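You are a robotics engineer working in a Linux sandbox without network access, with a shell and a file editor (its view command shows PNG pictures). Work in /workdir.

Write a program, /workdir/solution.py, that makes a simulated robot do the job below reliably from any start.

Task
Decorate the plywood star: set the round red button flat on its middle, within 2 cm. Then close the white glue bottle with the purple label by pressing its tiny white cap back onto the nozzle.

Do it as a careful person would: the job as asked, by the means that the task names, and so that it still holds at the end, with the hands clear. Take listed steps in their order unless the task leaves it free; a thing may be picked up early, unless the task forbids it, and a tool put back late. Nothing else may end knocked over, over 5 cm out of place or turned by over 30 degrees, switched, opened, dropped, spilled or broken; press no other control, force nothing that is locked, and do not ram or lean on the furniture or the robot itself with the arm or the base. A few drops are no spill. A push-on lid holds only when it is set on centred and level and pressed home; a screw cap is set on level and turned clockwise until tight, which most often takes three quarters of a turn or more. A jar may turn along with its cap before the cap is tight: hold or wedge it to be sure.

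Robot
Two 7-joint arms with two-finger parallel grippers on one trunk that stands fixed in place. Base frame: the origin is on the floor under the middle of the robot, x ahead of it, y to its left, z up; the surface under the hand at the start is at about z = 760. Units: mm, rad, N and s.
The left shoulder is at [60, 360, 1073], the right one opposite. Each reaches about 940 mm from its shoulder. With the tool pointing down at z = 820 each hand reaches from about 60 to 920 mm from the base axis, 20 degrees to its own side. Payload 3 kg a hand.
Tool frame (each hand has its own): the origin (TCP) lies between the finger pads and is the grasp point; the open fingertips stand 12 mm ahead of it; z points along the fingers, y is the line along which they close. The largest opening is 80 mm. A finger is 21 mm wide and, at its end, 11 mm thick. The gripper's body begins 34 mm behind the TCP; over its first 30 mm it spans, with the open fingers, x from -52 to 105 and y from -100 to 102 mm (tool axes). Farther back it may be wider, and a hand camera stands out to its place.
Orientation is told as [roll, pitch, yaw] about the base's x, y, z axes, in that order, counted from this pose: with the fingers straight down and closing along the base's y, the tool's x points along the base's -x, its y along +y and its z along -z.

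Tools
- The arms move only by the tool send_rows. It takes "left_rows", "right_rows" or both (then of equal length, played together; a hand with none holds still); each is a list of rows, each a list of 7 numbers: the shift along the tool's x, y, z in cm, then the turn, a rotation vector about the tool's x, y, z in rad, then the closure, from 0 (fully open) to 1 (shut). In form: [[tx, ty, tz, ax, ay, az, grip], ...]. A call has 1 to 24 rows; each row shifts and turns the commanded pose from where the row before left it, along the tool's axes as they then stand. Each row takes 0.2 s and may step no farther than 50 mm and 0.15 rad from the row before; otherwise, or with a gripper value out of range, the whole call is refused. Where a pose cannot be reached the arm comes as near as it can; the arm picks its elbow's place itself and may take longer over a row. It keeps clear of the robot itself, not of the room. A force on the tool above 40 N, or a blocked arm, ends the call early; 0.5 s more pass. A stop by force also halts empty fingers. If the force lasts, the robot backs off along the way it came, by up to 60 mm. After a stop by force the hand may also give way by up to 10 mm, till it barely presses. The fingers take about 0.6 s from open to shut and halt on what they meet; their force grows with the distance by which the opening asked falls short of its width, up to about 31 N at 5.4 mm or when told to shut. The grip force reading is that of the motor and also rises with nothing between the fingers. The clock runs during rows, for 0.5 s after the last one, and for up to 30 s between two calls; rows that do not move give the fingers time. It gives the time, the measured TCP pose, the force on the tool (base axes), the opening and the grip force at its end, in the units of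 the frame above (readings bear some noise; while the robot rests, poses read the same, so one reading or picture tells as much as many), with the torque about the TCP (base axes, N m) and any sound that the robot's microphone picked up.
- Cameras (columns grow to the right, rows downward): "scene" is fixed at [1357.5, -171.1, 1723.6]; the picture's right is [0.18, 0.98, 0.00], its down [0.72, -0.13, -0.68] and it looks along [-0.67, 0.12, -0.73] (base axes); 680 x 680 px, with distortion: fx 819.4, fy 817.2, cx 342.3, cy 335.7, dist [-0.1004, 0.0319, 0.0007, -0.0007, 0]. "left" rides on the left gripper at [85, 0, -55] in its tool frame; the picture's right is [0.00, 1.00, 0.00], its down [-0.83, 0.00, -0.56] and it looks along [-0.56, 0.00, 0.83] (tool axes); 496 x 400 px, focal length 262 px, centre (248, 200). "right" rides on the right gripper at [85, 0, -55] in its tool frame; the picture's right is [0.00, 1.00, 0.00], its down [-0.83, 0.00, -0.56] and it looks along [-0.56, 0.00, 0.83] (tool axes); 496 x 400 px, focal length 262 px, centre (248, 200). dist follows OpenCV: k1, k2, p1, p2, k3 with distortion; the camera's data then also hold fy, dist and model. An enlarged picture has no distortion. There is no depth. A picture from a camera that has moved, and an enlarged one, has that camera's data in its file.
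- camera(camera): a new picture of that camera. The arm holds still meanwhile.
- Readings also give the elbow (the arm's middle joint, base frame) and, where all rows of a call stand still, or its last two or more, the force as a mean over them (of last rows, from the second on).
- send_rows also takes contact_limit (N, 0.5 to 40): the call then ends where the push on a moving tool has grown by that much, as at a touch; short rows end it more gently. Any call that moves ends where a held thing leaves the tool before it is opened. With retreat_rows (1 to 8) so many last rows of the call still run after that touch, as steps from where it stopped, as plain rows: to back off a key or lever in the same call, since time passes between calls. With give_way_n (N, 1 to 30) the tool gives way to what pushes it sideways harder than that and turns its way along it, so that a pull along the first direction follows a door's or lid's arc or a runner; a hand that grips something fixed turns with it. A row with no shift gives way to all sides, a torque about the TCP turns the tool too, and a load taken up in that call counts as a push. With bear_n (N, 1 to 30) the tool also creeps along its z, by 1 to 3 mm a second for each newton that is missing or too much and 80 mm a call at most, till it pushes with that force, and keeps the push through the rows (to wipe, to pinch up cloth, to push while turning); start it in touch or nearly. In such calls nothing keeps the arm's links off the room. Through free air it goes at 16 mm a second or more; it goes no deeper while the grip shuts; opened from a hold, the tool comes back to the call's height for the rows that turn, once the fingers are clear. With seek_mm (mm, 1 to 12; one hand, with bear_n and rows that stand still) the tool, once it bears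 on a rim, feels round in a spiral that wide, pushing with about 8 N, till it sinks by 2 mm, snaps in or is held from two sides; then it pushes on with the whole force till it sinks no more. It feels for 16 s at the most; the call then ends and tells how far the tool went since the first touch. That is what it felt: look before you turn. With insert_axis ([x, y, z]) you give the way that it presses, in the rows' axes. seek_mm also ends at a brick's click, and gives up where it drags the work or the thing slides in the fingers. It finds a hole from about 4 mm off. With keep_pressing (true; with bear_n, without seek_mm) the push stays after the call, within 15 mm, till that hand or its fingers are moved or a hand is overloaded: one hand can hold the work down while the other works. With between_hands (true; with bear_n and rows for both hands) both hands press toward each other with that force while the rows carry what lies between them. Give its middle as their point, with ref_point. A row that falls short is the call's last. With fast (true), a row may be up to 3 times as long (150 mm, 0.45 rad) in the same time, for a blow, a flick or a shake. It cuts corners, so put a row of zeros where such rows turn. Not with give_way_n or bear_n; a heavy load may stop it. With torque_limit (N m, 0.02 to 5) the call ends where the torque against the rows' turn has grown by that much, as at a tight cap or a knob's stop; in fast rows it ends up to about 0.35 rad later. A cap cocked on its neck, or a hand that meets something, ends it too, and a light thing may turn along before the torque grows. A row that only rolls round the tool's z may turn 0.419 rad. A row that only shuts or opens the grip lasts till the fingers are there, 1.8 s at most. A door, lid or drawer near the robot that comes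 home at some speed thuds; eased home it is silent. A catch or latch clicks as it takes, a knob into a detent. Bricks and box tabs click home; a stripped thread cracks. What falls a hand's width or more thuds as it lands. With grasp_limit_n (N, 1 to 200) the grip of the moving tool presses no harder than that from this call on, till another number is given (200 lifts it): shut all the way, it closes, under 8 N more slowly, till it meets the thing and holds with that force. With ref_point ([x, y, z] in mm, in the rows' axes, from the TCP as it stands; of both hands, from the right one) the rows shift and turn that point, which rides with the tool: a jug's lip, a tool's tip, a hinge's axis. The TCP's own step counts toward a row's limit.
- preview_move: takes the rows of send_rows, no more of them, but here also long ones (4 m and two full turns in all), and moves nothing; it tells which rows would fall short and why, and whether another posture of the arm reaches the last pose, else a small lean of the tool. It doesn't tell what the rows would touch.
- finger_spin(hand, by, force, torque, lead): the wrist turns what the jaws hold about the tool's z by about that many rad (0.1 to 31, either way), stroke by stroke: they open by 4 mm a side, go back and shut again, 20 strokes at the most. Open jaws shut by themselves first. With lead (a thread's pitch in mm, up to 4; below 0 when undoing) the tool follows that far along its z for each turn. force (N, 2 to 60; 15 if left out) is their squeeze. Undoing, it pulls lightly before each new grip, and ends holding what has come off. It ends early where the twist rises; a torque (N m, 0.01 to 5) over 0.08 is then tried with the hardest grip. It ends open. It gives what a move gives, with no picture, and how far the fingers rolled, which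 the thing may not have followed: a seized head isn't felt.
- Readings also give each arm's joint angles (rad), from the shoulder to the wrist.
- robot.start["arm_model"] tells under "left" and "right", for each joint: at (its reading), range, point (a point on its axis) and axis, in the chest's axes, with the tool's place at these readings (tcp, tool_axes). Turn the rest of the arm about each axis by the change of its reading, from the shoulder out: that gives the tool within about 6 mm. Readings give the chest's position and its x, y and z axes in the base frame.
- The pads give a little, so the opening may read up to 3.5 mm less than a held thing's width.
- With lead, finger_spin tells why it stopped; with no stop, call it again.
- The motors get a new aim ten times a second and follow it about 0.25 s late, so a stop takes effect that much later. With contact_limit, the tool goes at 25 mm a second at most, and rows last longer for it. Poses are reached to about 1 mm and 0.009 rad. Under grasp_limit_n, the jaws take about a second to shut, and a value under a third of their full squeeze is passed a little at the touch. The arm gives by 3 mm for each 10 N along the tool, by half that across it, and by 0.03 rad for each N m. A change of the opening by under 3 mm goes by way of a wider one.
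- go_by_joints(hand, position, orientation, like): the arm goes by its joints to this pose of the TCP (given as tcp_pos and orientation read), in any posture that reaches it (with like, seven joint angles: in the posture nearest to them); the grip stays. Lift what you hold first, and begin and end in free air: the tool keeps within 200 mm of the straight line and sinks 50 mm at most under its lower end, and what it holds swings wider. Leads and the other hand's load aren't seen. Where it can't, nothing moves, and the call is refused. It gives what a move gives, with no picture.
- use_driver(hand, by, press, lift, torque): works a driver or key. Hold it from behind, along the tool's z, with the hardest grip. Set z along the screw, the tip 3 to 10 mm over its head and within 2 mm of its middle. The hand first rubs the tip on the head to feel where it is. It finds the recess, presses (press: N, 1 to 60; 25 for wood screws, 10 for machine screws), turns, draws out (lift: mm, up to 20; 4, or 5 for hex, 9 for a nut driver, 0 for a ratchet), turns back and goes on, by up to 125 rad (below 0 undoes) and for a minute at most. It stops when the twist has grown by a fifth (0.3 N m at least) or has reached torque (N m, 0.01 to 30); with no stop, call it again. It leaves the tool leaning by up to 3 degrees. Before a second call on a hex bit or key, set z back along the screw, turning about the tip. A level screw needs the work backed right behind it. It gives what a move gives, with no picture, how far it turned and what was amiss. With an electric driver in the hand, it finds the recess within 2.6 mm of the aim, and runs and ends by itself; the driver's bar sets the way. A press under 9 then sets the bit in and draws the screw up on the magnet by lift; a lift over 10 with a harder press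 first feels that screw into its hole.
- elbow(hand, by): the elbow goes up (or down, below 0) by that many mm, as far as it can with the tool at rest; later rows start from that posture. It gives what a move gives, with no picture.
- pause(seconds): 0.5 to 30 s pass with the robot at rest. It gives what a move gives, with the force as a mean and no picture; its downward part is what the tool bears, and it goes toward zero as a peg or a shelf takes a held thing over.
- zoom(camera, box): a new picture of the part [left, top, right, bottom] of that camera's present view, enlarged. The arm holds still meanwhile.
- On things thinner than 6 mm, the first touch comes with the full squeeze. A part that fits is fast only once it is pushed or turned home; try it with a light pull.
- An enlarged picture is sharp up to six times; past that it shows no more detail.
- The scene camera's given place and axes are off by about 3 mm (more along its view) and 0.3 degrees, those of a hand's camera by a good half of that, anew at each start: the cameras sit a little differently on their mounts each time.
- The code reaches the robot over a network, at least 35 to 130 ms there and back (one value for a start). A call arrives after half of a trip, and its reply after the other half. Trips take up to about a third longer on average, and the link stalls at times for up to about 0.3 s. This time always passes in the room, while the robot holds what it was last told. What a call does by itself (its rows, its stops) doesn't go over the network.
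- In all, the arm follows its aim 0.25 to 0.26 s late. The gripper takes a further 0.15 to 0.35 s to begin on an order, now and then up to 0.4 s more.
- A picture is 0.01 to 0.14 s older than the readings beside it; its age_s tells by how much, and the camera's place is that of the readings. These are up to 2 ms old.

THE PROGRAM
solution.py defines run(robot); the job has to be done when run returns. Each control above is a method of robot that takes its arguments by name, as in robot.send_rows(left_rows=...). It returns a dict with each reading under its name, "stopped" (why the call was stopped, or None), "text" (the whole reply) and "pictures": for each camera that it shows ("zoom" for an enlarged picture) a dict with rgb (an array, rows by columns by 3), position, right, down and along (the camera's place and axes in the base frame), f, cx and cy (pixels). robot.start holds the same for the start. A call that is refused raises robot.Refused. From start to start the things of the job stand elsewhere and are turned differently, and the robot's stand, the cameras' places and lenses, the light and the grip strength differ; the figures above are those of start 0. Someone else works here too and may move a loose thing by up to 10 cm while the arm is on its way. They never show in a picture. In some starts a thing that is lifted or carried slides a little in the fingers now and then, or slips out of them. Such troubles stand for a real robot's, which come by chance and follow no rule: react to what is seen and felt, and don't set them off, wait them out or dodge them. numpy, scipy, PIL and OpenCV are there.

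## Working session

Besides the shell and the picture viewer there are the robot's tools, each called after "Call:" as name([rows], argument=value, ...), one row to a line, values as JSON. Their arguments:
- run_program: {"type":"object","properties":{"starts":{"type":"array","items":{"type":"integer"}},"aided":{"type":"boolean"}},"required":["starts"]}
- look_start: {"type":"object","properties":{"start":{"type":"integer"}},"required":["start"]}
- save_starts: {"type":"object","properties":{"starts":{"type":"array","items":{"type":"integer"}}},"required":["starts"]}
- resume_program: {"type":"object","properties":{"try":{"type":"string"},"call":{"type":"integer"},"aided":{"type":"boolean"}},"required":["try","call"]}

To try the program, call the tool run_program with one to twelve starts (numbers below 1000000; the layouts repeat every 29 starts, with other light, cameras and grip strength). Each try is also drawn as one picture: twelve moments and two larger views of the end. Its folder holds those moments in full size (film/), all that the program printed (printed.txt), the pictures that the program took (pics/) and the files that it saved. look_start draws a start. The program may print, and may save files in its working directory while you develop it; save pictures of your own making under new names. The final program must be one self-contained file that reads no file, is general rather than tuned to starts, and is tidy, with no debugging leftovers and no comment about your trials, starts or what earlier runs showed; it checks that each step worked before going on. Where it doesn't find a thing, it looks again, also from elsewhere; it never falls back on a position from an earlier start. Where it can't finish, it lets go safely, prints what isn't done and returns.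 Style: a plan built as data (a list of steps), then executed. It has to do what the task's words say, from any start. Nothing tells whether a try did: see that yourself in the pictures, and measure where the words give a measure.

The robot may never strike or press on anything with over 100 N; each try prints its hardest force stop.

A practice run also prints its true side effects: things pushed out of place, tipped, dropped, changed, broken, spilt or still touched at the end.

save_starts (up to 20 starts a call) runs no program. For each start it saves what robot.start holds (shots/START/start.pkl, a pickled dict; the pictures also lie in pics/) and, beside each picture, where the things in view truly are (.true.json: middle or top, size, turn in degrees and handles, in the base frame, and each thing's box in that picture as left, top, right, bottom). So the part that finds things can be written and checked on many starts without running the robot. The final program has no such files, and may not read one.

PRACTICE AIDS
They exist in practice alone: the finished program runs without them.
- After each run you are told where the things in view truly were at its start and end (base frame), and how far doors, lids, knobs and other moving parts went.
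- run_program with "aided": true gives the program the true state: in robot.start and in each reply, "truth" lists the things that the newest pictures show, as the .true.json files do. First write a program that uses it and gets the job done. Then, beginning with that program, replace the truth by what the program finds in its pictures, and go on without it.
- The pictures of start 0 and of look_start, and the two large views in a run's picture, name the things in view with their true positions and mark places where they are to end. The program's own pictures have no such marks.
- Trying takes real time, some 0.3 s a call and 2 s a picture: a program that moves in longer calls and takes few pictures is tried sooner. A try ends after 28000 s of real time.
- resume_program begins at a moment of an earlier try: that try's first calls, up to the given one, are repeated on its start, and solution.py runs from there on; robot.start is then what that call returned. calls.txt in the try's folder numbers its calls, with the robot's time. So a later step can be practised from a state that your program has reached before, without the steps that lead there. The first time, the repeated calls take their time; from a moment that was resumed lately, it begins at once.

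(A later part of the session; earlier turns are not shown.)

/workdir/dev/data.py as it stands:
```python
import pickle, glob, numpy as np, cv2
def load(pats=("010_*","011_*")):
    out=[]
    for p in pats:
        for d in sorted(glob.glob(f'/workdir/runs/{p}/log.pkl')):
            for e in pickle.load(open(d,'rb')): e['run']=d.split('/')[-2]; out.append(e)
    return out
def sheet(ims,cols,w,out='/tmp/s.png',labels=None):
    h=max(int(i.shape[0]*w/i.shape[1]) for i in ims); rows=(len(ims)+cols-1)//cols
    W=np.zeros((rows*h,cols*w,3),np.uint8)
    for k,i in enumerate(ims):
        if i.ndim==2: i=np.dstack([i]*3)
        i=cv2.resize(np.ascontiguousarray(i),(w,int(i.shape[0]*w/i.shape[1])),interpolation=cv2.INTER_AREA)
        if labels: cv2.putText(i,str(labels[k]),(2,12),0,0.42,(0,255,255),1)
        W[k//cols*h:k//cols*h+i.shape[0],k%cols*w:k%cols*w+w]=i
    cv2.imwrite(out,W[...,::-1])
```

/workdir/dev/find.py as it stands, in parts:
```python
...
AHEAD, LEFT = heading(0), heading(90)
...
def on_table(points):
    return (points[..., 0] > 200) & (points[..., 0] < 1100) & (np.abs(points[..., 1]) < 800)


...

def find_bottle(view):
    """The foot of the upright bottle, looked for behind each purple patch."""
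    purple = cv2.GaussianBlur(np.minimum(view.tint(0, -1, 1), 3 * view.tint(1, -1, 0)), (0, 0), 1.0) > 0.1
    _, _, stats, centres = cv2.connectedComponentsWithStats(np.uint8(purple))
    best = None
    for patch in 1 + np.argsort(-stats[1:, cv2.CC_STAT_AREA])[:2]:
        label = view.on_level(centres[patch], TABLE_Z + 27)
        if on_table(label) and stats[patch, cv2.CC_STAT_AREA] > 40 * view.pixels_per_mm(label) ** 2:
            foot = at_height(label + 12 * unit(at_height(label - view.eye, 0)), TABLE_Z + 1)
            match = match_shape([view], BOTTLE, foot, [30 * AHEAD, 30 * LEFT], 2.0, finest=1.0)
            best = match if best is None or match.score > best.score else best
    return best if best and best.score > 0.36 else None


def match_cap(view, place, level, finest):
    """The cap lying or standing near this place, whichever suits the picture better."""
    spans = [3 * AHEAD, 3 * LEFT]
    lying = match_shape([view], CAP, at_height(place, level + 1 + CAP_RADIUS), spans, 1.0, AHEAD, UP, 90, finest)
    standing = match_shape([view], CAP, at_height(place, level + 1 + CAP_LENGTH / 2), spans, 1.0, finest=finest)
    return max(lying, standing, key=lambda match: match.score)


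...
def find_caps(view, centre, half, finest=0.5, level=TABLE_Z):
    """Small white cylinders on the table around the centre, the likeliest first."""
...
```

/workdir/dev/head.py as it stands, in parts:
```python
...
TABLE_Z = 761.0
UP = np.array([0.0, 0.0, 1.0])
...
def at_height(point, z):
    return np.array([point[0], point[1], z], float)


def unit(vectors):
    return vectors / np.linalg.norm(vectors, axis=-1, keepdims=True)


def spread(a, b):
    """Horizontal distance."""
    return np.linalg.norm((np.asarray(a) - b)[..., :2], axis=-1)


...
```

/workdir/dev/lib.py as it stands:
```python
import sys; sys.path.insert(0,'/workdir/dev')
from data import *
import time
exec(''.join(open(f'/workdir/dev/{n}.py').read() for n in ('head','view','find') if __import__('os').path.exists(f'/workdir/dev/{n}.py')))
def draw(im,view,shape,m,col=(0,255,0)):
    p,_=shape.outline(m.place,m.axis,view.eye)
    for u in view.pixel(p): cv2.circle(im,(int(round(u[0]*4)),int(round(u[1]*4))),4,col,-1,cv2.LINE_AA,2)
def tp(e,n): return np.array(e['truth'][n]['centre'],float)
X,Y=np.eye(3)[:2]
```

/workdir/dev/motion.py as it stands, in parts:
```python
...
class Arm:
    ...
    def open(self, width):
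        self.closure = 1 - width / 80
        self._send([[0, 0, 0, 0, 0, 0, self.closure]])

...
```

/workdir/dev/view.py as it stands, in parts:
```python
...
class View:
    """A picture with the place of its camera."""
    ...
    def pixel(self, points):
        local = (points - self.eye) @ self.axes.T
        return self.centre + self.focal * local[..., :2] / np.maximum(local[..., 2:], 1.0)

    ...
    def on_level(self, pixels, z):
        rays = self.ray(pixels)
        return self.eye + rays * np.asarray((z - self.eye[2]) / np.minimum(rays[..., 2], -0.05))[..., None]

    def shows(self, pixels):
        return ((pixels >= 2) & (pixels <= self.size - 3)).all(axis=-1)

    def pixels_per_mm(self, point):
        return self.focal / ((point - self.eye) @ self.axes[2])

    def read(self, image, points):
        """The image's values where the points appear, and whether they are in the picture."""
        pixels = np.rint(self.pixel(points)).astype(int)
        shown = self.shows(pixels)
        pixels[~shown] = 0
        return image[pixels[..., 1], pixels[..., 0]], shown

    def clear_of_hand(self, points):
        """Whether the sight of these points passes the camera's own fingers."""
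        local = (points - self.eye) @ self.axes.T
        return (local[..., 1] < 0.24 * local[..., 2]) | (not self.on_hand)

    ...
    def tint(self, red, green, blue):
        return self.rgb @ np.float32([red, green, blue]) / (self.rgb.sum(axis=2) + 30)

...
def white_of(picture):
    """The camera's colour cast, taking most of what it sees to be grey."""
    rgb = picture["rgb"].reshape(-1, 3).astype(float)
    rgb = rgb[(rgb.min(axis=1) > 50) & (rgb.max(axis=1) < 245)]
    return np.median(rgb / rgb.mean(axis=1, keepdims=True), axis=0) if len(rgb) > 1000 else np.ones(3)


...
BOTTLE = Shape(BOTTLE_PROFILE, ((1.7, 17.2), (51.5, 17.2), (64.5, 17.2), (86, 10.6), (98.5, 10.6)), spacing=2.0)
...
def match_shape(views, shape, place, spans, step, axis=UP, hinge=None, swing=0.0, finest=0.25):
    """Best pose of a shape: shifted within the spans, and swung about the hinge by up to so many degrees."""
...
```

View /workdir/runs/012_start4/film.png

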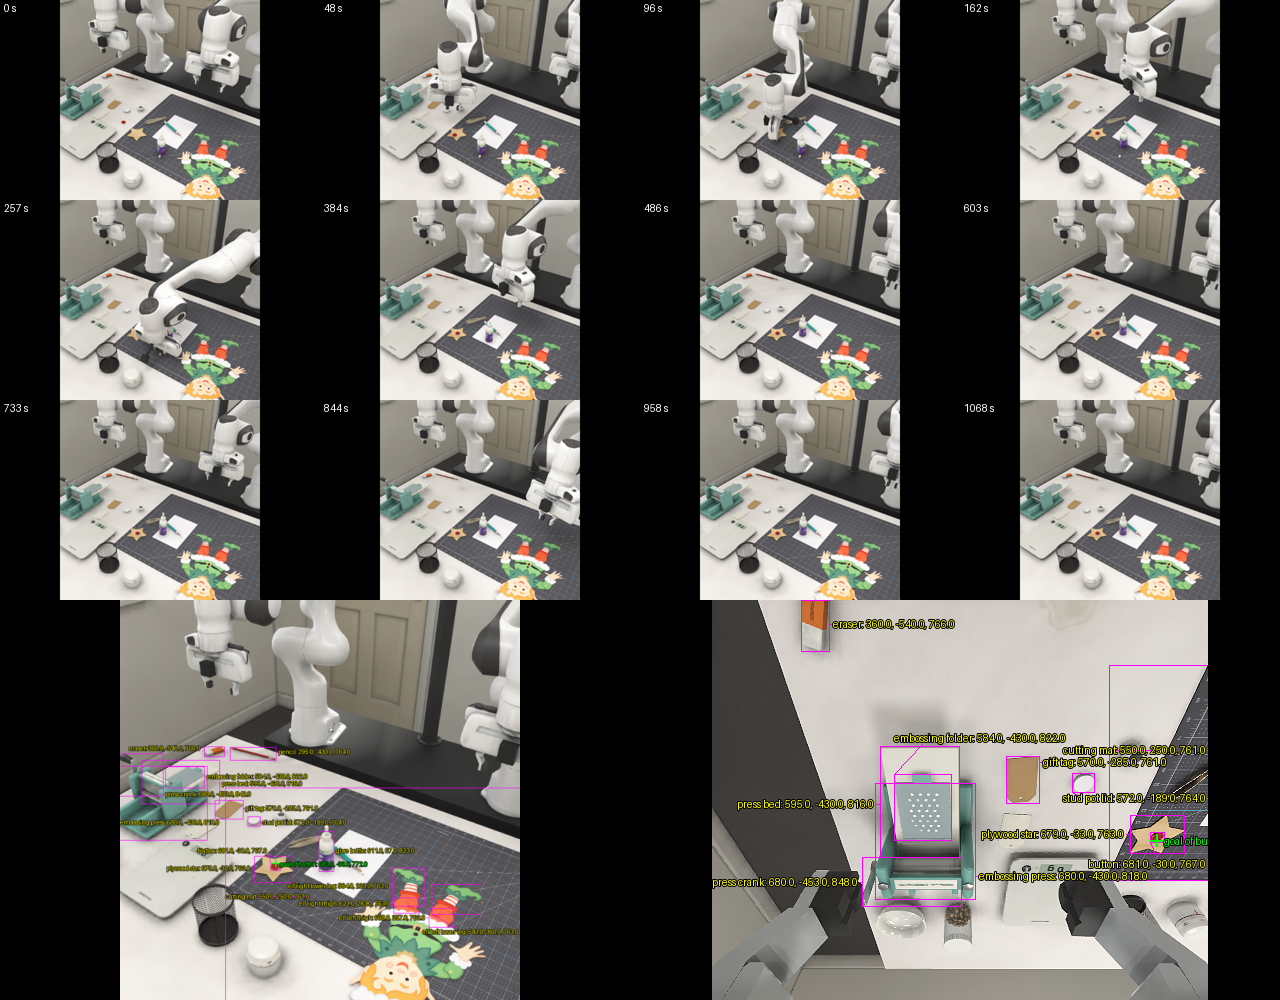

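```bash
cd /workdir; cat > /tmp/a.py <<'E'
exec(open('/workdir/dev/lib.py').read())
L=load(("012_start4",))
last=None
for e in L:
    if e['call']<380:
        t=e['truth']
        print(e['call'],e['tag'],e['cam'],'bottle',t['glue bottle']['centre'],'cap',t.get('glue cap',{}).get('centre'),'L',e['pose']['left'][0],e['pose']['left'][2], 'elf', t.get('elf left forearm',{}).get('centre'))
print(L[-1]['truth'].keys())
print(L[-1]['truth']['glue bottle'])
E
python3 /tmp/a.py
```

```text
3 scan right bottle [719.0, 129.0, 823.0] cap None L [ 450.3  380.4 1057.8] 80.2 elf [654.0, 436.0, 763.0]
5 scan right bottle [719.0, 129.0, 823.0] cap None L [ 450.3  380.4 1057.8] 80.2 elf [654.0, 436.0, 763.0]
7 scan right bottle [719.0, 129.0, 823.0] cap None L [ 450.3  380.4 1057.8] 80.2 elf [654.0, 436.0, 763.0]
9 scan right bottle [719.0, 129.0, 823.0] cap None L [ 450.3  380.4 1057.8] 80.2 elf [654.0, 436.0, 763.0]
11 scan right bottle [719.0, 129.0, 823.0] cap None L [ 450.3  380.4 1057.8] 80.2 elf [654.0, 436.0, 763.0]
13 scan right bottle [719.0, 129.0, 823.0] cap None L [ 450.3  380.4 1057.8] 80.2 elf [654.0, 436.0, 763.0]
16 see_button right bottle [719.0, 129.0, 823.0] cap None L [ 450.3  380.4 1057.8] 80.2 elf [654.0, 436.0, 763.0]
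19 see_button right bottle [719.0, 129.0, 823.0] cap None L [ 450.3  380.4 1057.8] 80.2 elf [654.0, 436.0, 763.0]
32 sights right bottle [719.0, 129.0, 823.0] cap [742.0, 136.0, 766.0] L [ 450.3  380.4 1057.8] 80.2 elf [654.0, 436.0, 763.0]
34 sights right bottle [719.0, 129.0, 823.0] cap [742.0, 136.0, 766.0] L [ 450.3  380.4 1057.8] 80.2 elf [654.0, 436.0, 763.0]
37 see_button right bottle [719.0, 129.0, 823.0] cap [742.0, 136.0, 766.0] L [ 450.3  380.4 1057.8] 80.2 elf [654.0, 436.0, 763.0]
40 see_button right bottle [719.0, 129.0, 823.0] cap [742.0, 136.0, 766.0] L [ 450.3  380.4 1057.8] 80.2 elf [654.0, 436.0, 763.0]
49 set_button right bottle [719.0, 129.0, 823.0] cap [742.0, 136.0, 766.0] L [ 450.3  380.4 1057.8] 80.2 elf [654.0, 436.0, 763.0]
53 sights right bottle [719.0, 129.0, 823.0] cap [742.0, 136.0, 766.0] L [ 450.3  380.4 1057.8] 80.2 elf [654.0, 436.0, 763.0]
55 sights right bottle [719.0, 129.0, 823.0] cap [742.0, 136.0, 766.0] L [ 450.3  380.4 1057.8] 80.2 elf [654.0, 436.0, 763.0]
57 sights scene bottle [719.0, 129.0, 823.0] cap [742.0, 136.0, 766.0] L [ 450.3  380.4 1057.8] 80.2 elf [654.0, 436.0, 763.0]
60 see_button right bottle [719.0, 129.0, 823.0] cap [742.0, 136.0, 766.0] L [ 450.3  380.4 1057.8] 80.2 elf [654.0, 436.0, 763.0]
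63 see_button right bottle [719.0, 129.0, 823.0] cap [742.0, 136.0, 766.0] L [ 450.3  380.4 1057.8] 80.2 elf [654.0, 436.0, 763.0]
73 set_button right bottle [719.0, 129.0, 823.0] cap [742.0, 136.0, 766.0] L [ 450.3  380.4 1057.8] 80.2 elf [654.0, 436.0, 763.0]
80 set_button right bottle [719.0, 129.0, 823.0] cap [742.0, 136.0, 766.0] L [ 450.3  380.4 1057.8] 80.2 elf [654.0, 436.0, 763.0]
84 sights left bottle [719.0, 129.0, 823.0] cap [742.0, 136.0, 766.0] L [ 678.8  141.1 1000.6] 80.2 elf [654.0, 436.0, 763.0]
88 scan left bottle [719.0, 129.0, 823.0] cap [742.0, 136.0, 766.0] L [ 619.9  163.1 1084.1] 80.2 elf [654.0, 436.0, 763.0]
90 scan left bottle [719.0, 129.0, 823.0] cap [742.0, 136.0, 766.0] L [ 655.7  115.2 1087. ] 80.2 elf [654.0, 436.0, 763.0]
92 scan left bottle [719.0, 129.0, 823.0] cap [742.0, 136.0, 766.0] L [ 676.4  182.2 1084.9] 80.2 elf [654.0, 436.0, 763.0]
94 cap_sights left bottle [719.0, 129.0, 823.0] cap [742.0, 136.0, 766.0] L [747.8 133.2 997.7] 80.2 elf [654.0, 436.0, 763.0]
96 see_cap left bottle [719.0, 129.0, 823.0] cap [742.0, 136.0, 766.0] L [740.1 135.1 929.9] 80.2 elf [654.0, 436.0, 763.0]
99 see_bottle left bottle [719.0, 129.0, 823.0] cap [742.0, 136.0, 766.0] L [718.1 126.6 928.8] 48.4 elf [654.0, 436.0, 763.0]
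108 see_bottle left bottle [680.0, 116.0, 823.0] cap [742.0, 136.0, 766.0] L [638.5 105.1 931.6] 48.6 elf [654.0, 436.0, 763.0]
111 sights left bottle [680.0, 116.0, 823.0] cap [742.0, 136.0, 766.0] L [ 601.9  120.7 1000.7] 48.6 elf [654.0, 436.0, 763.0]
115 scan left bottle [680.0, 116.0, 823.0] cap [742.0, 136.0, 766.0] L [ 610.7  161.9 1085.2] 80.1 elf [654.0, 436.0, 763.0]
117 scan left bottle [680.0, 116.0, 823.0] cap [742.0, 136.0, 766.0] L [ 646.2  111.5 1084.8] 80.1 elf [654.0, 436.0, 763.0]
119 scan left bottle [680.0, 116.0, 823.0] cap [742.0, 136.0, 766.0] L [ 669.3  177.9 1084.4] 80.1 elf [654.0, 436.0, 763.0]
121 cap_sights left bottle [680.0, 116.0, 823.0] cap [742.0, 136.0, 766.0] L [771.5 141.6 999.6] 80.1 elf [654.0, 436.0, 763.0]
123 see_cap left bottle [680.0, 116.0, 823.0] cap [742.0, 136.0, 766.0] L [742.1 133.7 929.6] 80.1 elf [654.0, 436.0, 763.0]
126 see_bottle left bottle [680.0, 116.0, 823.0] cap [742.0, 136.0, 766.0] L [679.7 113.7 932.5] 48.5 elf [654.0, 436.0, 763.0]
135 see_bottle left bottle [634.0, 115.0, 823.0] cap [742.0, 136.0, 766.0] L [631.  116.4 931.1] 48.4 elf [654.0, 436.0, 763.0]
140 hover_over_cap left bottle [634.0, 115.0, 823.0] cap [742.0, 136.0, 766.0] L [741.9 135.4 810.2] 22.3 elf [654.0, 436.0, 763.0]
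152 sights left bottle [634.0, 115.0, 823.0] cap [732.0, 132.0, 767.0] L [ 597.   130.4 1000.2] 0.1 elf [654.0, 436.0, 763.0]
154 sights scene bottle [634.0, 115.0, 823.0] cap [732.0, 132.0, 767.0] L [ 451.1  382.3 1061.7] 0.1 elf [654.0, 436.0, 763.0]
158 scan left bottle [634.0, 115.0, 823.0] cap [732.0, 132.0, 767.0] L [ 593.   159.  1085.2] 80.1 elf [654.0, 436.0, 763.0]
160 scan left bottle [634.0, 115.0, 823.0] cap [732.0, 132.0, 767.0] L [ 625.8  111.  1087.8] 80.1 elf [654.0, 436.0, 763.0]
162 scan left bottle [634.0, 115.0, 823.0] cap [732.0, 132.0, 767.0] L [ 649.7  176.8 1087.3] 80.1 elf [654.0, 436.0, 763.0]
164 cap_sights left bottle [634.0, 115.0, 823.0] cap [732.0, 132.0, 767.0] L [ 771.9  142.5 1000.4] 80.1 elf [654.0, 436.0, 763.0]
166 see_cap left bottle [634.0, 115.0, 823.0] cap [732.0, 132.0, 767.0] L [732.  130.9 928. ] 80.1 elf [654.0, 436.0, 763.0]
170 hover_over_cap left bottle [634.0, 115.0, 823.0] cap [732.0, 132.0, 767.0] L [728.7 130.9 810.2] 22.6 elf [654.0, 436.0, 763.0]
180 sights left bottle [634.0, 115.0, 823.0] cap [601.0, 129.0, 993.0] L [605.2 127.1 999.4] 8.3 elf [654.0, 436.0, 763.0]
182 sights scene bottle [634.0, 115.0, 823.0] cap [445.0, 378.0, 1049.0] L [ 449.9  378.2 1055.7] 8.3 elf [654.0, 436.0, 763.0]
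191 scan left bottle [634.0, 115.0, 823.0] cap [614.0, 413.0, 767.0] L [ 523.4  280.5 1085.2] 79.9 elf [654.0, 436.0, 763.0]
193 scan left bottle [634.0, 115.0, 823.0] cap [614.0, 413.0, 767.0] L [ 566.2  240.4 1084.9] 79.9 elf [654.0, 436.0, 763.0]
195 scan left bottle [634.0, 115.0, 823.0] cap [614.0, 413.0, 767.0] L [ 575.1  306.8 1085.9] 79.9 elf [654.0, 436.0, 763.0]
197 cap_sights left bottle [634.0, 115.0, 823.0] cap [614.0, 413.0, 767.0] L [ 635.9  429.2 1001. ] 79.9 elf [688.0, 433.0, 763.0]
199 see_cap left bottle [634.0, 115.0, 823.0] cap [614.0, 413.0, 767.0] L [613.8 412.  932.8] 79.9 elf [688.0, 433.0, 763.0]
204 hover_over_cap left bottle [634.0, 115.0, 823.0] cap [614.0, 413.0, 767.0] L [614.9 411.9 813.2] 22.2 elf [688.0, 433.0, 763.0]
211 hover_over_cap left bottle [634.0, 115.0, 823.0] cap [614.0, 413.0, 767.0] L [615.  412.  812.3] 22.2 elf [688.0, 433.0, 763.0]
225 sights left bottle [634.0, 115.0, 823.0] cap [639.0, 235.0, 767.0] L [ 596.4  130.3 1000.2] 0.0 elf [688.0, 433.0, 763.0]
227 sights scene bottle [634.0, 115.0, 823.0] cap [639.0, 235.0, 767.0] L [ 452.1  377.7 1060.8] 0.0 elf [688.0, 433.0, 763.0]
231 scan left bottle [634.0, 115.0, 823.0] cap [639.0, 235.0, 767.0] L [ 529.1  179.3 1086.8] 80.1 elf [688.0, 433.0, 763.0]
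233 scan left bottle [634.0, 115.0, 823.0] cap [639.0, 235.0, 767.0] L [ 563.1  127.8 1087.4] 80.1 elf [688.0, 433.0, 763.0]
235 scan left bottle [634.0, 115.0, 823.0] cap [639.0, 235.0, 767.0] L [ 589.4  193.  1088.8] 80.1 elf [688.0, 433.0, 763.0]
237 cap_sights left bottle [634.0, 115.0, 823.0] cap [639.0, 235.0, 767.0] L [646.4 176.8 999.1] 80.1 elf [688.0, 433.0, 763.0]
239 see_cap left bottle [634.0, 115.0, 823.0] cap [639.0, 235.0, 767.0] L [509.4 204.3 929.8] 80.1 elf [688.0, 433.0, 763.0]
242 cap_sights left bottle [634.0, 115.0, 823.0] cap [639.0, 235.0, 767.0] L [ 589.1  181.8 1000.5] 80.1 elf [688.0, 433.0, 763.0]
244 see_cap left bottle [634.0, 115.0, 823.0] cap [639.0, 235.0, 767.0] L [759.9  92.6 930.3] 80.1 elf [688.0, 433.0, 763.0]
246 see_cap left bottle [634.0, 115.0, 823.0] cap [639.0, 235.0, 767.0] L [756.2  80.8 929. ] 80.1 elf [688.0, 433.0, 763.0]
248 see_cap left bottle [634.0, 115.0, 823.0] cap [639.0, 235.0, 767.0] L [754.1 231.7 929. ] 80.1 elf [688.0, 433.0, 763.0]
249 cap_sights scene bottle [634.0, 115.0, 823.0] cap [639.0, 235.0, 767.0] L [754.1 231.7 929. ] 80.1 elf [688.0, 433.0, 763.0]
251 see_cap left bottle [634.0, 115.0, 823.0] cap [639.0, 235.0, 767.0] L [645.8 235.8 926.7] 80.1 elf [688.0, 433.0, 763.0]
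256 hover_over_cap left bottle [634.0, 115.0, 823.0] cap [639.0, 235.0, 767.0] L [638.8 234.9 808. ] 21.9 elf [688.0, 433.0, 763.0]
260 see_bottle left bottle [634.0, 115.0, 823.0] cap [639.0, 235.0, 767.0] L [637.  111.8 928. ] 48.2 elf [688.0, 433.0, 763.0]
269 see_bottle left bottle [620.0, 71.0, 823.0] cap [639.0, 235.0, 767.0] L [623.2  70.9 930.1] 48.2 elf [688.0, 433.0, 763.0]
272 sights left bottle [620.0, 71.0, 823.0] cap [639.0, 235.0, 767.0] L [ 586.8   89.5 1000.7] 48.2 elf [688.0, 433.0, 763.0]
274 sights scene bottle [620.0, 71.0, 823.0] cap [639.0, 235.0, 767.0] L [ 450.4  380.5 1059.8] 48.2 elf [688.0, 433.0, 763.0]
278 scan left bottle [620.0, 71.0, 823.0] cap [639.0, 235.0, 767.0] L [ 533.2  182.9 1084.6] 80.0 elf [688.0, 433.0, 763.0]
280 scan left bottle [620.0, 71.0, 823.0] cap [639.0, 235.0, 767.0] L [ 570.5  134.1 1084.5] 80.0 elf [688.0, 433.0, 763.0]
282 scan left bottle [620.0, 71.0, 823.0] cap [639.0, 235.0, 767.0] L [ 594.6  199.7 1084.9] 80.0 elf [688.0, 433.0, 763.0]
284 cap_sights left bottle [620.0, 71.0, 823.0] cap [639.0, 235.0, 767.0] L [ 667.5  242.6 1002.3] 80.0 elf [688.0, 433.0, 763.0]
286 see_cap left bottle [620.0, 71.0, 823.0] cap [639.0, 235.0, 767.0] L [509.9 305.  932.3] 80.0 elf [688.0, 433.0, 763.0]
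289 cap_sights left bottle [620.0, 71.0, 823.0] cap [639.0, 235.0, 767.0] L [ 610.1  239.9 1001.6] 80.0 elf [688.0, 433.0, 763.0]
291 see_cap left bottle [620.0, 71.0, 823.0] cap [639.0, 235.0, 767.0] L [755.4 243.7 929.1] 80.0 elf [688.0, 433.0, 763.0]
292 cap_sights scene bottle [620.0, 71.0, 823.0] cap [639.0, 235.0, 767.0] L [755.4 243.7 929.1] 80.0 elf [688.0, 433.0, 763.0]
295 cap_sights left bottle [620.0, 71.0, 823.0] cap [639.0, 235.0, 767.0] L [ 800.   239.8 1002.4] 80.0 elf [688.0, 433.0, 763.0]
296 cap_sights scene bottle [620.0, 71.0, 823.0] cap [639.0, 235.0, 767.0] L [ 800.   239.8 1002.4] 80.0 elf [688.0, 433.0, 763.0]
298 cap_sights left bottle [620.0, 71.0, 823.0] cap [639.0, 235.0, 767.0] L [ 704.1  397.1 1003. ] 80.0 elf [688.0, 433.0, 763.0]
300 see_cap left bottle [620.0, 71.0, 823.0] cap [639.0, 235.0, 767.0] L [633.2 355.9 934.2] 80.0 elf [688.0, 433.0, 763.0]
304 hover_over_cap left bottle [620.0, 71.0, 823.0] cap [639.0, 235.0, 767.0] L [634.5 353.3 811.9] 21.9 elf [688.0, 433.0, 763.0]
307 sights left bottle [620.0, 71.0, 823.0] cap [639.0, 235.0, 767.0] L [ 587.9   86.1 1003.5] 21.9 elf [688.0, 433.0, 763.0]
309 sights scene bottle [620.0, 71.0, 823.0] cap [639.0, 235.0, 767.0] L [ 450.1  379.9 1060.7] 21.9 elf [688.0, 433.0, 763.0]
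313 scan left bottle [620.0, 71.0, 823.0] cap [639.0, 235.0, 767.0] L [ 527.3  237.9 1085.1] 79.6 elf [688.0, 433.0, 763.0]
315 scan left bottle [620.0, 71.0, 823.0] cap [639.0, 235.0, 767.0] L [ 565.8  189.8 1083.6] 79.6 elf [688.0, 433.0, 763.0]
317 scan left bottle [620.0, 71.0, 823.0] cap [639.0, 235.0, 767.0] L [ 584.9  259.5 1083.3] 79.6 elf [688.0, 433.0, 763.0]
319 cap_sights left bottle [620.0, 71.0, 823.0] cap [639.0, 235.0, 767.0] L [ 657.1  368.1 1002.2] 79.6 elf [688.0, 433.0, 763.0]
321 see_cap left bottle [620.0, 71.0, 823.0] cap [639.0, 235.0, 767.0] L [637.1 235.5 932.3] 79.6 elf [688.0, 433.0, 763.0]
326 hover_over_cap left bottle [620.0, 71.0, 823.0] cap [639.0, 235.0, 767.0] L [639.4 233.7 812.4] 21.6 elf [688.0, 433.0, 763.0]
333 hover_over_cap left bottle [620.0, 71.0, 823.0] cap [639.0, 235.0, 767.0] L [636.6 233.6 814.1] 21.6 elf [688.0, 433.0, 763.0]
348 watch_bottle right bottle [620.0, 71.0, 823.0] cap [605.0, 123.0, 949.0] L [604.7 128.2 948.9] 8.1 elf [688.0, 433.0, 763.0]
351 measure_cap right bottle [620.0, 71.0, 823.0] cap [617.0, 72.0, 906.0] L [615.   76.9 905.4] 8.1 elf [688.0, 433.0, 763.0]
357 measure_cap left bottle [620.0, 71.0, 823.0] cap [619.0, 72.0, 907.0] L [617.9  77.5 906.8] 8.1 elf [688.0, 433.0, 763.0]
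358 measure_cap right bottle [620.0, 71.0, 823.0] cap [619.0, 72.0, 907.0] L [617.9  77.5 906.8] 8.1 elf [688.0, 433.0, 763.0]
368 confirm_cap right bottle [611.0, 67.0, 823.0] cap [611.0, 67.0, 880.0] L [607.7 120.1 879.4] 30.2 elf [688.0, 433.0, 763.0]
376 sights left bottle [611.0, 67.0, 823.0] cap [611.0, 67.0, 880.0] L [ 580.4   87.7 1000. ] 30.2 elf [688.0, 433.0, 763.0]
378 sights scene bottle [611.0, 67.0, 823.0] cap [611.0, 67.0, 880.0] L [ 447.7  378.5 1059. ] 30.2 elf [688.0, 433.0, 763.0]
dict_keys(['button', 'plywood star', 'glue bottle', 'elf right lower leg', 'cutting mat', 'elf right thigh', 'elf left thigh', 'elf left lower leg', 'elf right forearm', 'white card', 'pick-up tool', 'stud pot lid', 'elf right upper arm', 'postal scale tare button', 'gift tag', 'tweezers leaf', 'tweezers', 'stud pot', 'pick-up tool cap', 'elf left forearm', 'embossing folder', 'press crank', 'press bed', 'postal scale', 'pen pot', 'embossing press', 'glue cap', 'dial', 'kitchen timer', 'pencil', 'eraser', 'stud', 'paper elf', 'elf left upper arm', 'ball stylus', 'gem tray', 'green ink pad lid', 'green-banded ink dauber', 'green ink pad', 'rhinestone'])
{'name': 'glue bottle', 'centre': [611.0, 67.0, 823.0], 'size': [34.0, 34.0, 122.0], 'yaw': 58.0, 'tilt': 0, 'foot_top_z': [762.0, 884.0]}
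```

```bash
cd /workdir; cat > /tmp/a.py <<'E'
exec(open('/workdir/dev/lib.py').read())
L=load(("012_start4",))
ims=[];lab=[]
src=open('/workdir/dev/find.py').read().replace("best if best and best.score > 0.36 else None","best")
exec(src)
for e in L:
    if e['tag'] in ('sights','see_bottle','watch_bottle') and 90<e['call']<420:
        v=View(e['pic'],e['white'],e['cam']!='scene')
        m=find_bottle(v)
        im=e['pic']['rgb'].copy()
        if m: draw(im,v,BOTTLE,m)
        print(e['call'],e['cam'],m and (m.place-tp(e,'glue bottle')).round(1)[:2],m and round(m.score,2))
        ims.append(im);lab.append(f"{e['call']} {e['tag']} {e['cam']} {m and round(m.score,2)}")
sheet(ims,6,300,labels=lab)
E
python3 /tmp/a.py
```

```text
99 left [-1.  -0.8] 0.71
108 left [-0.6 -1.2] 0.75
111 left [-0.2 -1. ] 0.59
126 left [-1.2 -1.1] 0.69
135 left [-1.3  0.1] 0.7
152 left None None
154 scene [ 6.  -2.9] 0.55
180 left None None
182 scene [ 6.1 -2.8] 0.53
225 left None None
227 scene [ 5.1 -2.9] 0.52
260 left [-0.5 -2. ] 0.72
269 left None None
272 left None None
274 scene [ 6.7 -2.7] 0.64
307 left None None
309 scene [ 6.8 -2.6] 0.64
348 right [-1.2  0.2] 0.6
376 left None None
378 scene [ 6.5 -2.8] 0.59
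415 left None None
417 scene [ 6.6 -2.8] 0.59
```

View /tmp/s.png

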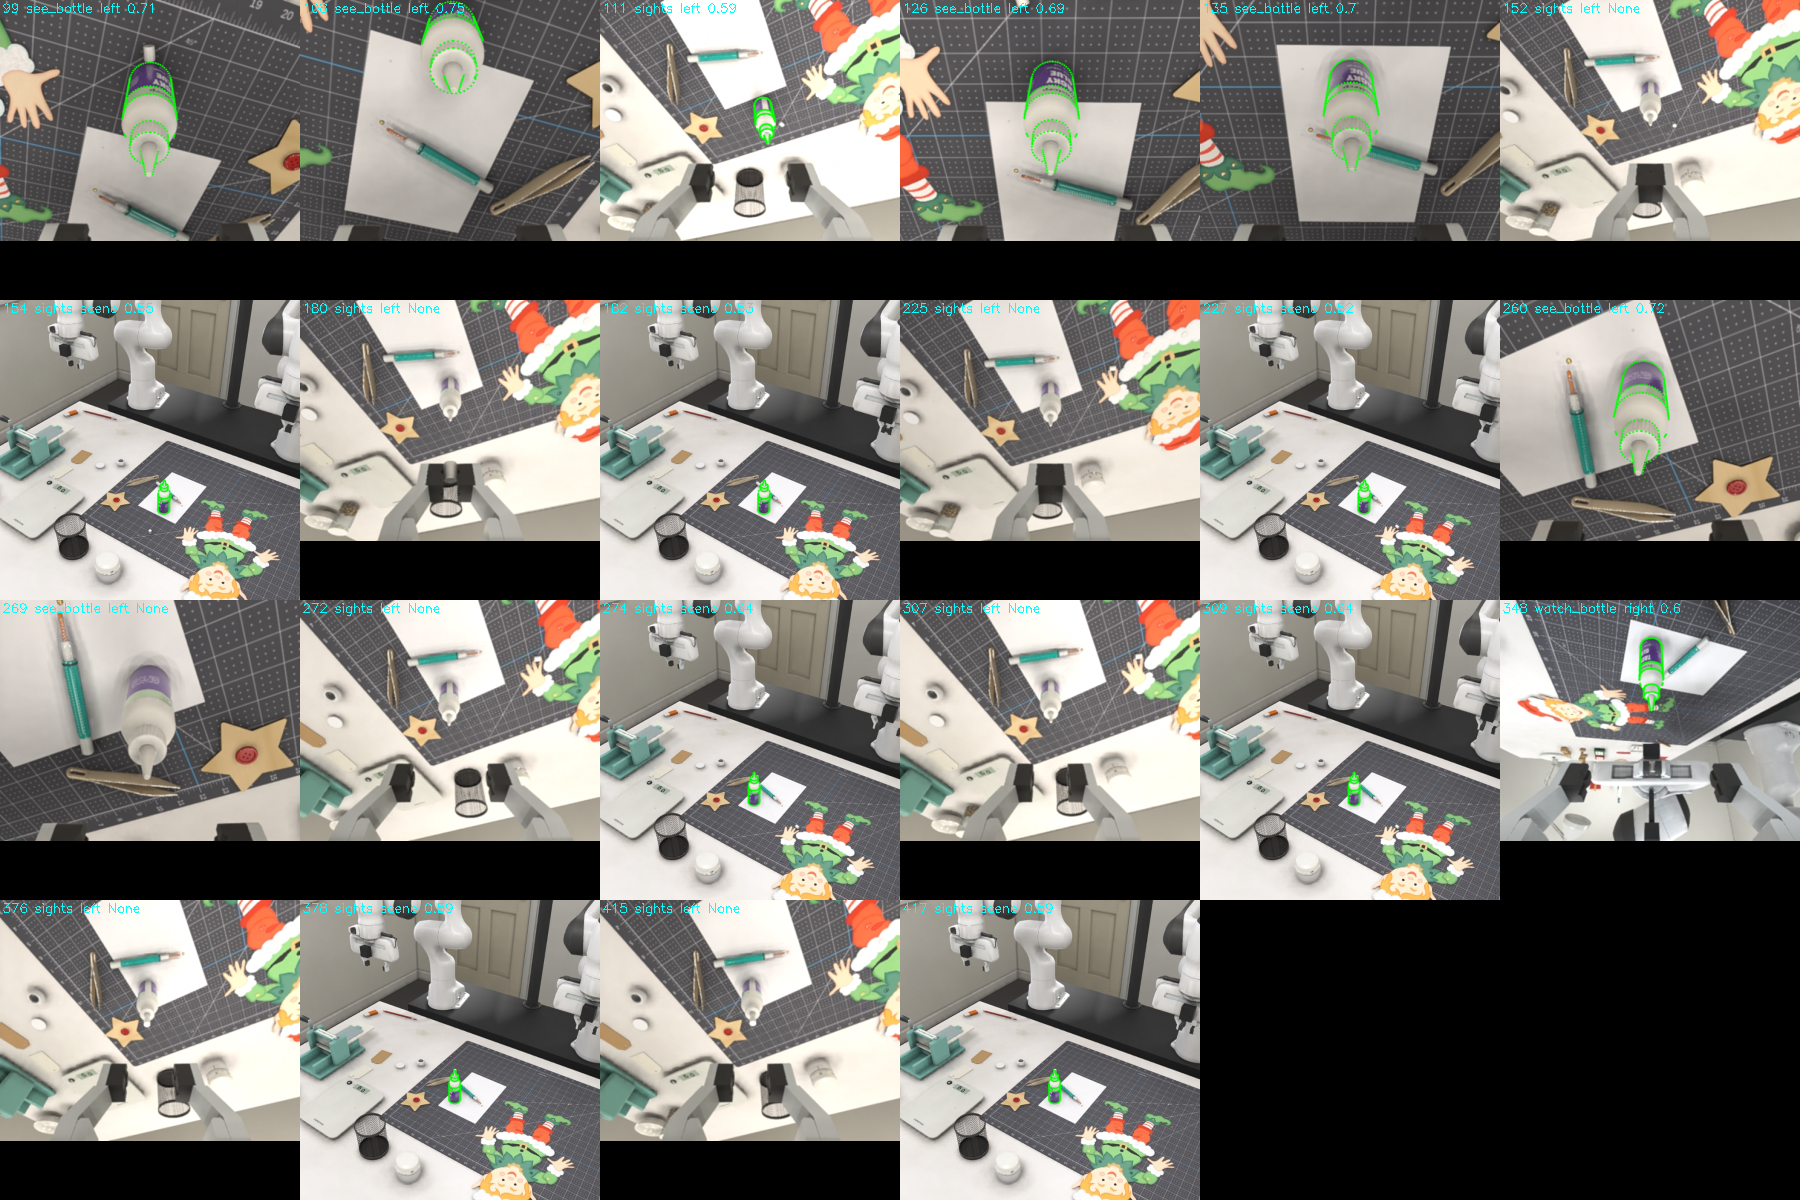

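```bash
cd /workdir; cat > /tmp/a.py <<'E'
exec(open('/workdir/dev/lib.py').read())
L=load(("010_*","011_*","012_*"))
rows=[]
for e in L:
    if 'glue bottle' not in e['truth']: continue
    v=View(e['pic'],e['white'],e['cam']!='scene')
    b=at_height(tp(e,'glue bottle'),762)
    lab=b+27*UP+15*unit(at_height(v.eye-b,0))
    px=v.pixel(lab)
    if not v.shows(px) or v.pixels_per_mm(lab)>4.5 or not v.clear_of_hand(lab): continue
    s=v.pixels_per_mm(lab)
    p=np.minimum(v.tint(0,-1,1),3*v.tint(1,-1,0))
    p=cv2.GaussianBlur(p,(0,0),max(1.5,2.5*s))
    yy,xx=np.mgrid[:p.shape[0],:p.shape[1]]
    near=np.hypot(xx-px[0],yy-px[1])<30*s
    tab=on_table(v.on_level(np.stack([xx,yy],-1),790))
    rows.append((p[near].max(),p[~near&tab].max(initial=0),e['run'],e['call'],e['tag'],e['cam'],round(s,1)))
rows.sort()
print(len(rows))
for r in rows[:45]: print('%.3f %.3f'%r[:2],*r[2:])
print(np.percentile([r[1] for r in rows],[50,90,99,100]))
E
python3 /tmp/a.py
```

```text
Traceback (most recent call last):
  File "/tmp/a.py", line 6, in <module>
    v=View(e['pic'],e['white'],e['cam']!='scene')
                    ~^^^^^^^^^
KeyError: 'white'
```

```bash
cd /workdir; python3 - <<'E'
import pickle,glob
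for d in sorted(glob.glob('/workdir/runs/01*/log.pkl')):
    L=pickle.load(open(d,'rb')); print(d,len(L),list(L[0].keys()))
E
ls runs/011_start0
```

```text
/workdir/runs/010_start4/log.pkl 22 ['tag', 'cam', 'pic', 'truth', 'pose']
/workdir/runs/010_start5/log.pkl 22 ['tag', 'cam', 'pic', 'truth', 'pose']
/workdir/runs/011_start0/log.pkl 21 ['tag', 'cam', 'pic', 'truth', 'pose']
/workdir/runs/011_start10/log.pkl 22 ['tag', 'cam', 'pic', 'truth', 'pose']
/workdir/runs/011_start18/log.pkl 19 ['tag', 'cam', 'pic', 'truth', 'pose']
/workdir/runs/011_start25/log.pkl 22 ['tag', 'cam', 'pic', 'truth', 'pose']
/workdir/runs/011_start27/log.pkl 24 ['tag', 'cam', 'pic', 'truth', 'pose']
/workdir/runs/011_start6/log.pkl 22 ['tag', 'cam', 'pic', 'truth', 'pose']
/workdir/runs/011_start8/log.pkl 22 ['tag', 'cam', 'pic', 'truth', 'pose']
/workdir/runs/011_start9/log.pkl 22 ['tag', 'cam', 'pic', 'truth', 'pose']
/workdir/runs/012_start4/log.pkl 234 ['step', 'tag', 'cam', 'pic', 'truth', 'call', 'white', 'pose']
/workdir/runs/012_start9/log.pkl 28 ['step', 'tag', 'cam', 'pic', 'truth', 'call', 'white', 'pose']
calls.txt
film
film.png
log.pkl
pics
printed.txt
solution.py
```

```bash
cd /workdir; cat >> dev/lib.py <<'E'
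_load=load
def load(pats):
    L=_load(pats); W={}
    for e in L:
        if 'white' not in e:
            k=(e['run'],e['cam'])
            if k not in W: W[k]=white_of(pickle.load(open('/workdir/shots/%s/start.pkl'%e['run'].split('start')[1],'rb'))['pictures'][e['cam']])
            e['white']=W[k]; e['call']=0; e['step']=''
    return L
def V(e): return View(e['pic'],e['white'],e['cam']!='scene')
E
python3 /tmp/a.py
```

```text
198
-0.001 0.003 012_start4 481 cap_sights scene 2.1
0.037 0.017 012_start4 518 scan left 0.8
0.046 0.017 012_start4 160 scan left 0.8
0.052 0.018 012_start4 158 scan left 0.7
0.059 0.020 012_start4 162 scan left 0.8
0.063 0.017 012_start4 494 scan left 0.7
0.065 0.016 012_start4 280 scan left 0.7
0.066 0.017 012_start4 591 scan left 0.8
0.068 0.015 012_start4 542 sights left 0.9
0.069 0.018 012_start4 660 scan left 0.8
0.069 0.016 012_start4 376 sights left 0.9
0.071 0.011 012_start4 498 cap_sights left 1.8
0.071 0.016 012_start4 510 sights left 0.9
0.072 0.015 012_start4 678 sights left 0.9
0.072 0.017 012_start4 492 scan left 0.7
0.073 0.015 012_start4 583 sights left 0.9
0.073 0.016 012_start4 520 scan left 0.8
0.074 0.017 012_start4 235 scan left 0.7
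0.074 0.014 012_start4 415 sights left 1.0
0.074 0.017 012_start4 382 scan left 0.7
0.074 0.019 012_start4 180 sights left 0.9
0.074 0.017 012_start4 516 scan left 0.7
0.075 0.015 012_start4 615 sights left 0.9
0.075 0.016 012_start4 307 sights left 0.9
0.075 0.016 012_start4 272 sights left 0.9
0.075 0.017 012_start4 384 scan left 0.7
0.076 0.014 012_start4 484 sights left 0.9
0.078 0.016 012_start4 233 scan left 0.7
0.078 0.015 012_start4 652 sights left 0.9
0.078 0.017 012_start4 386 scan left 0.7
0.079 0.017 012_start4 231 scan left 0.7
0.079 0.011 012_start4 269 see_bottle left 2.3
0.080 0.018 012_start4 152 sights left 0.9
0.080 0.016 012_start4 225 sights left 0.9
0.080 0.017 012_start4 490 scan left 0.7
0.085 0.022 012_start4 117 scan left 0.8
0.088 0.013 012_start4 496 cap_sights left 1.8
0.093 0.018 012_start4 684 scan left 0.7
0.093 0.017 012_start4 278 scan left 0.7
0.094 0.016 012_start4 589 scan left 0.7
0.094 0.017 012_start4 550 scan left 0.7
0.094 0.017 012_start4 623 scan left 0.7
0.094 0.016 012_start4 315 scan left 0.7
0.094 0.016 012_start4 423 scan left 0.7
0.095 0.012 012_start4 242 cap_sights left 1.7
[0.01602067 0.04192476 0.15444711 0.1616275 ]
```

```bash
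cd /workdir; python3 - <<'E'
s=open('dev/find.py').read()
a=s.index('def find_bottle'); b=s.index('def match_cap')
s=s[:a]+'''def find_bottle(view):
    """The foot of the upright bottle, looked for behind the purplest spots."""
    scale = view.pixels_per_mm(view.on_level(view.centre, TABLE_Z))
    purple = cv2.GaussianBlur(np.minimum(view.tint(0, -1, 1), 3 * view.tint(1, -1, 0)), (0, 0), max(1.5, 2.5 * scale))
    rows, columns = np.nonzero((purple == ndimage.maximum_filter(purple, round(40 * scale))) & (purple > 0.035))
    labels = view.on_level(np.c_[columns, rows], TABLE_Z + 27)[np.argsort(-purple[rows, columns])]
    for label in labels[on_table(labels)][:3]:
        foot = at_height(label + 12 * unit(at_height(label - view.eye, 0)), TABLE_Z + 1)
        match = match_shape([view], BOTTLE, foot, [30 * AHEAD, 30 * LEFT], 2.0, finest=1.0)
        if match.score > 0.38:
            return match
    return None


'''+s[b:]
open('dev/find.py','w').write(s)
E
cat > dev/evalbottle.py <<'E'
exec(open('/workdir/dev/lib.py').read())
import json
L=load(sys.argv[1:] or ("010_*","011_*","012_*"))
if len(sys.argv)<2:
  for s in range(29):
    st=pickle.load(open(f'/workdir/shots/{s}/start.pkl','rb'))
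    T={}
    for f in glob.glob(f'/workdir/shots/{s}/**/*.true.json',recursive=True):
        j=json.load(open(f)); j=j if isinstance(j,list) else j.get('things',j)
        for t in j: T[t['name']]=t
    for c,p in st['pictures'].items(): L.append(dict(pic=p,white=white_of(p),cam=c,truth=T,run=f'shot{s}',call=0,tag='start'))
good=[];bad=[];miss=[]
t0=time.time()
for e in L:
    if 'glue bottle' not in e['truth'] or e['tag'] in ('measure_cap','confirm_cap','see_cap','hover_over_cap','look_over','see_button','set_button','cap_sights'): continue
    v=V(e); b=at_height(tp(e,'glue bottle'),762)
    if v.pixels_per_mm(b)>4.5: continue
    vis=v.shows(v.pixel(b+30*UP)) and v.clear_of_hand(b) and v.shows(v.pixel(b+100*UP))
    m=find_bottle(v)
    k=(e['run'],e['call'],e['tag'],e['cam'])
    if m is None:
        if vis: miss.append(k)
    elif spread(m.place,b)<15: good.append((m.score,spread(m.place,b)))
    else: bad.append((k,round(m.score,2),(m.place-b).round()))
print(len(good),np.percentile(good,[0,5,50,95,100],axis=0).round(2).T,time.time()-t0)
print('miss',len(miss),miss); print('bad',*bad,sep='\n')
E
python3 dev/evalbottle.py
```

```text
256 [[ 0.38  0.42  0.55  0.78  0.88]
 [ 0.11  0.44  2.14  7.12 10.61]] 59.78113412857056
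miss 15 [('011_start18', 0, 'lost', 'left'), ('011_start8', 0, 'survey', 'right'), ('012_start4', 92, 'scan', 'left'), ('012_start4', 158, 'scan', 'left'), ('012_start4', 160, 'scan', 'left'), ('012_start4', 162, 'scan', 'left'), ('012_start4', 494, 'scan', 'left'), ('012_start4', 516, 'scan', 'left'), ('012_start4', 518, 'scan', 'left'), ('012_start4', 591, 'scan', 'left'), ('shot0', 0, 'start', 'left'), ('shot13', 0, 'start', 'left'), ('shot17', 0, 'start', 'left'), ('shot21', 0, 'start', 'left'), ('shot22', 0, 'start', 'left')]
bad
```

```bash
cd /workdir; cat > /tmp/a.py <<'E'
exec(open('/workdir/dev/lib.py').read())
L=load(("012_start4",))
ims=[];lab=[]
for e in L:
    if e['call'] in (164,197,237,242,249,284,289,319):
        v=V(e); c=tp(e,'glue cap')
        mid=v.on_level(v.centre,761)
        im=e['pic']['rgb'].copy(); print(im.shape)
        caps=find_caps(v,mid,150)
        for m in caps[:4]:
            u=v.pixel(m.place).astype(int); cv2.circle(im,tuple(u),16,(255,0,0),1); cv2.putText(im,'%.2f'%m.score,tuple(u+14),0,.5,(255,0,255),1)
        cv2.circle(im,tuple(v.pixel(c).astype(int)),22,(0,255,0),1)
        ims.append(im);lab.append(f"{e['call']} {e['tag']} {e['cam']}")
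sheet(ims,4,490,labels=lab)
E
python3 /tmp/a.py
```

```text
(400, 496, 3)
(400, 496, 3)
(400, 496, 3)
(400, 496, 3)
(680, 680, 3)
(400, 496, 3)
(400, 496, 3)
(400, 496, 3)
```

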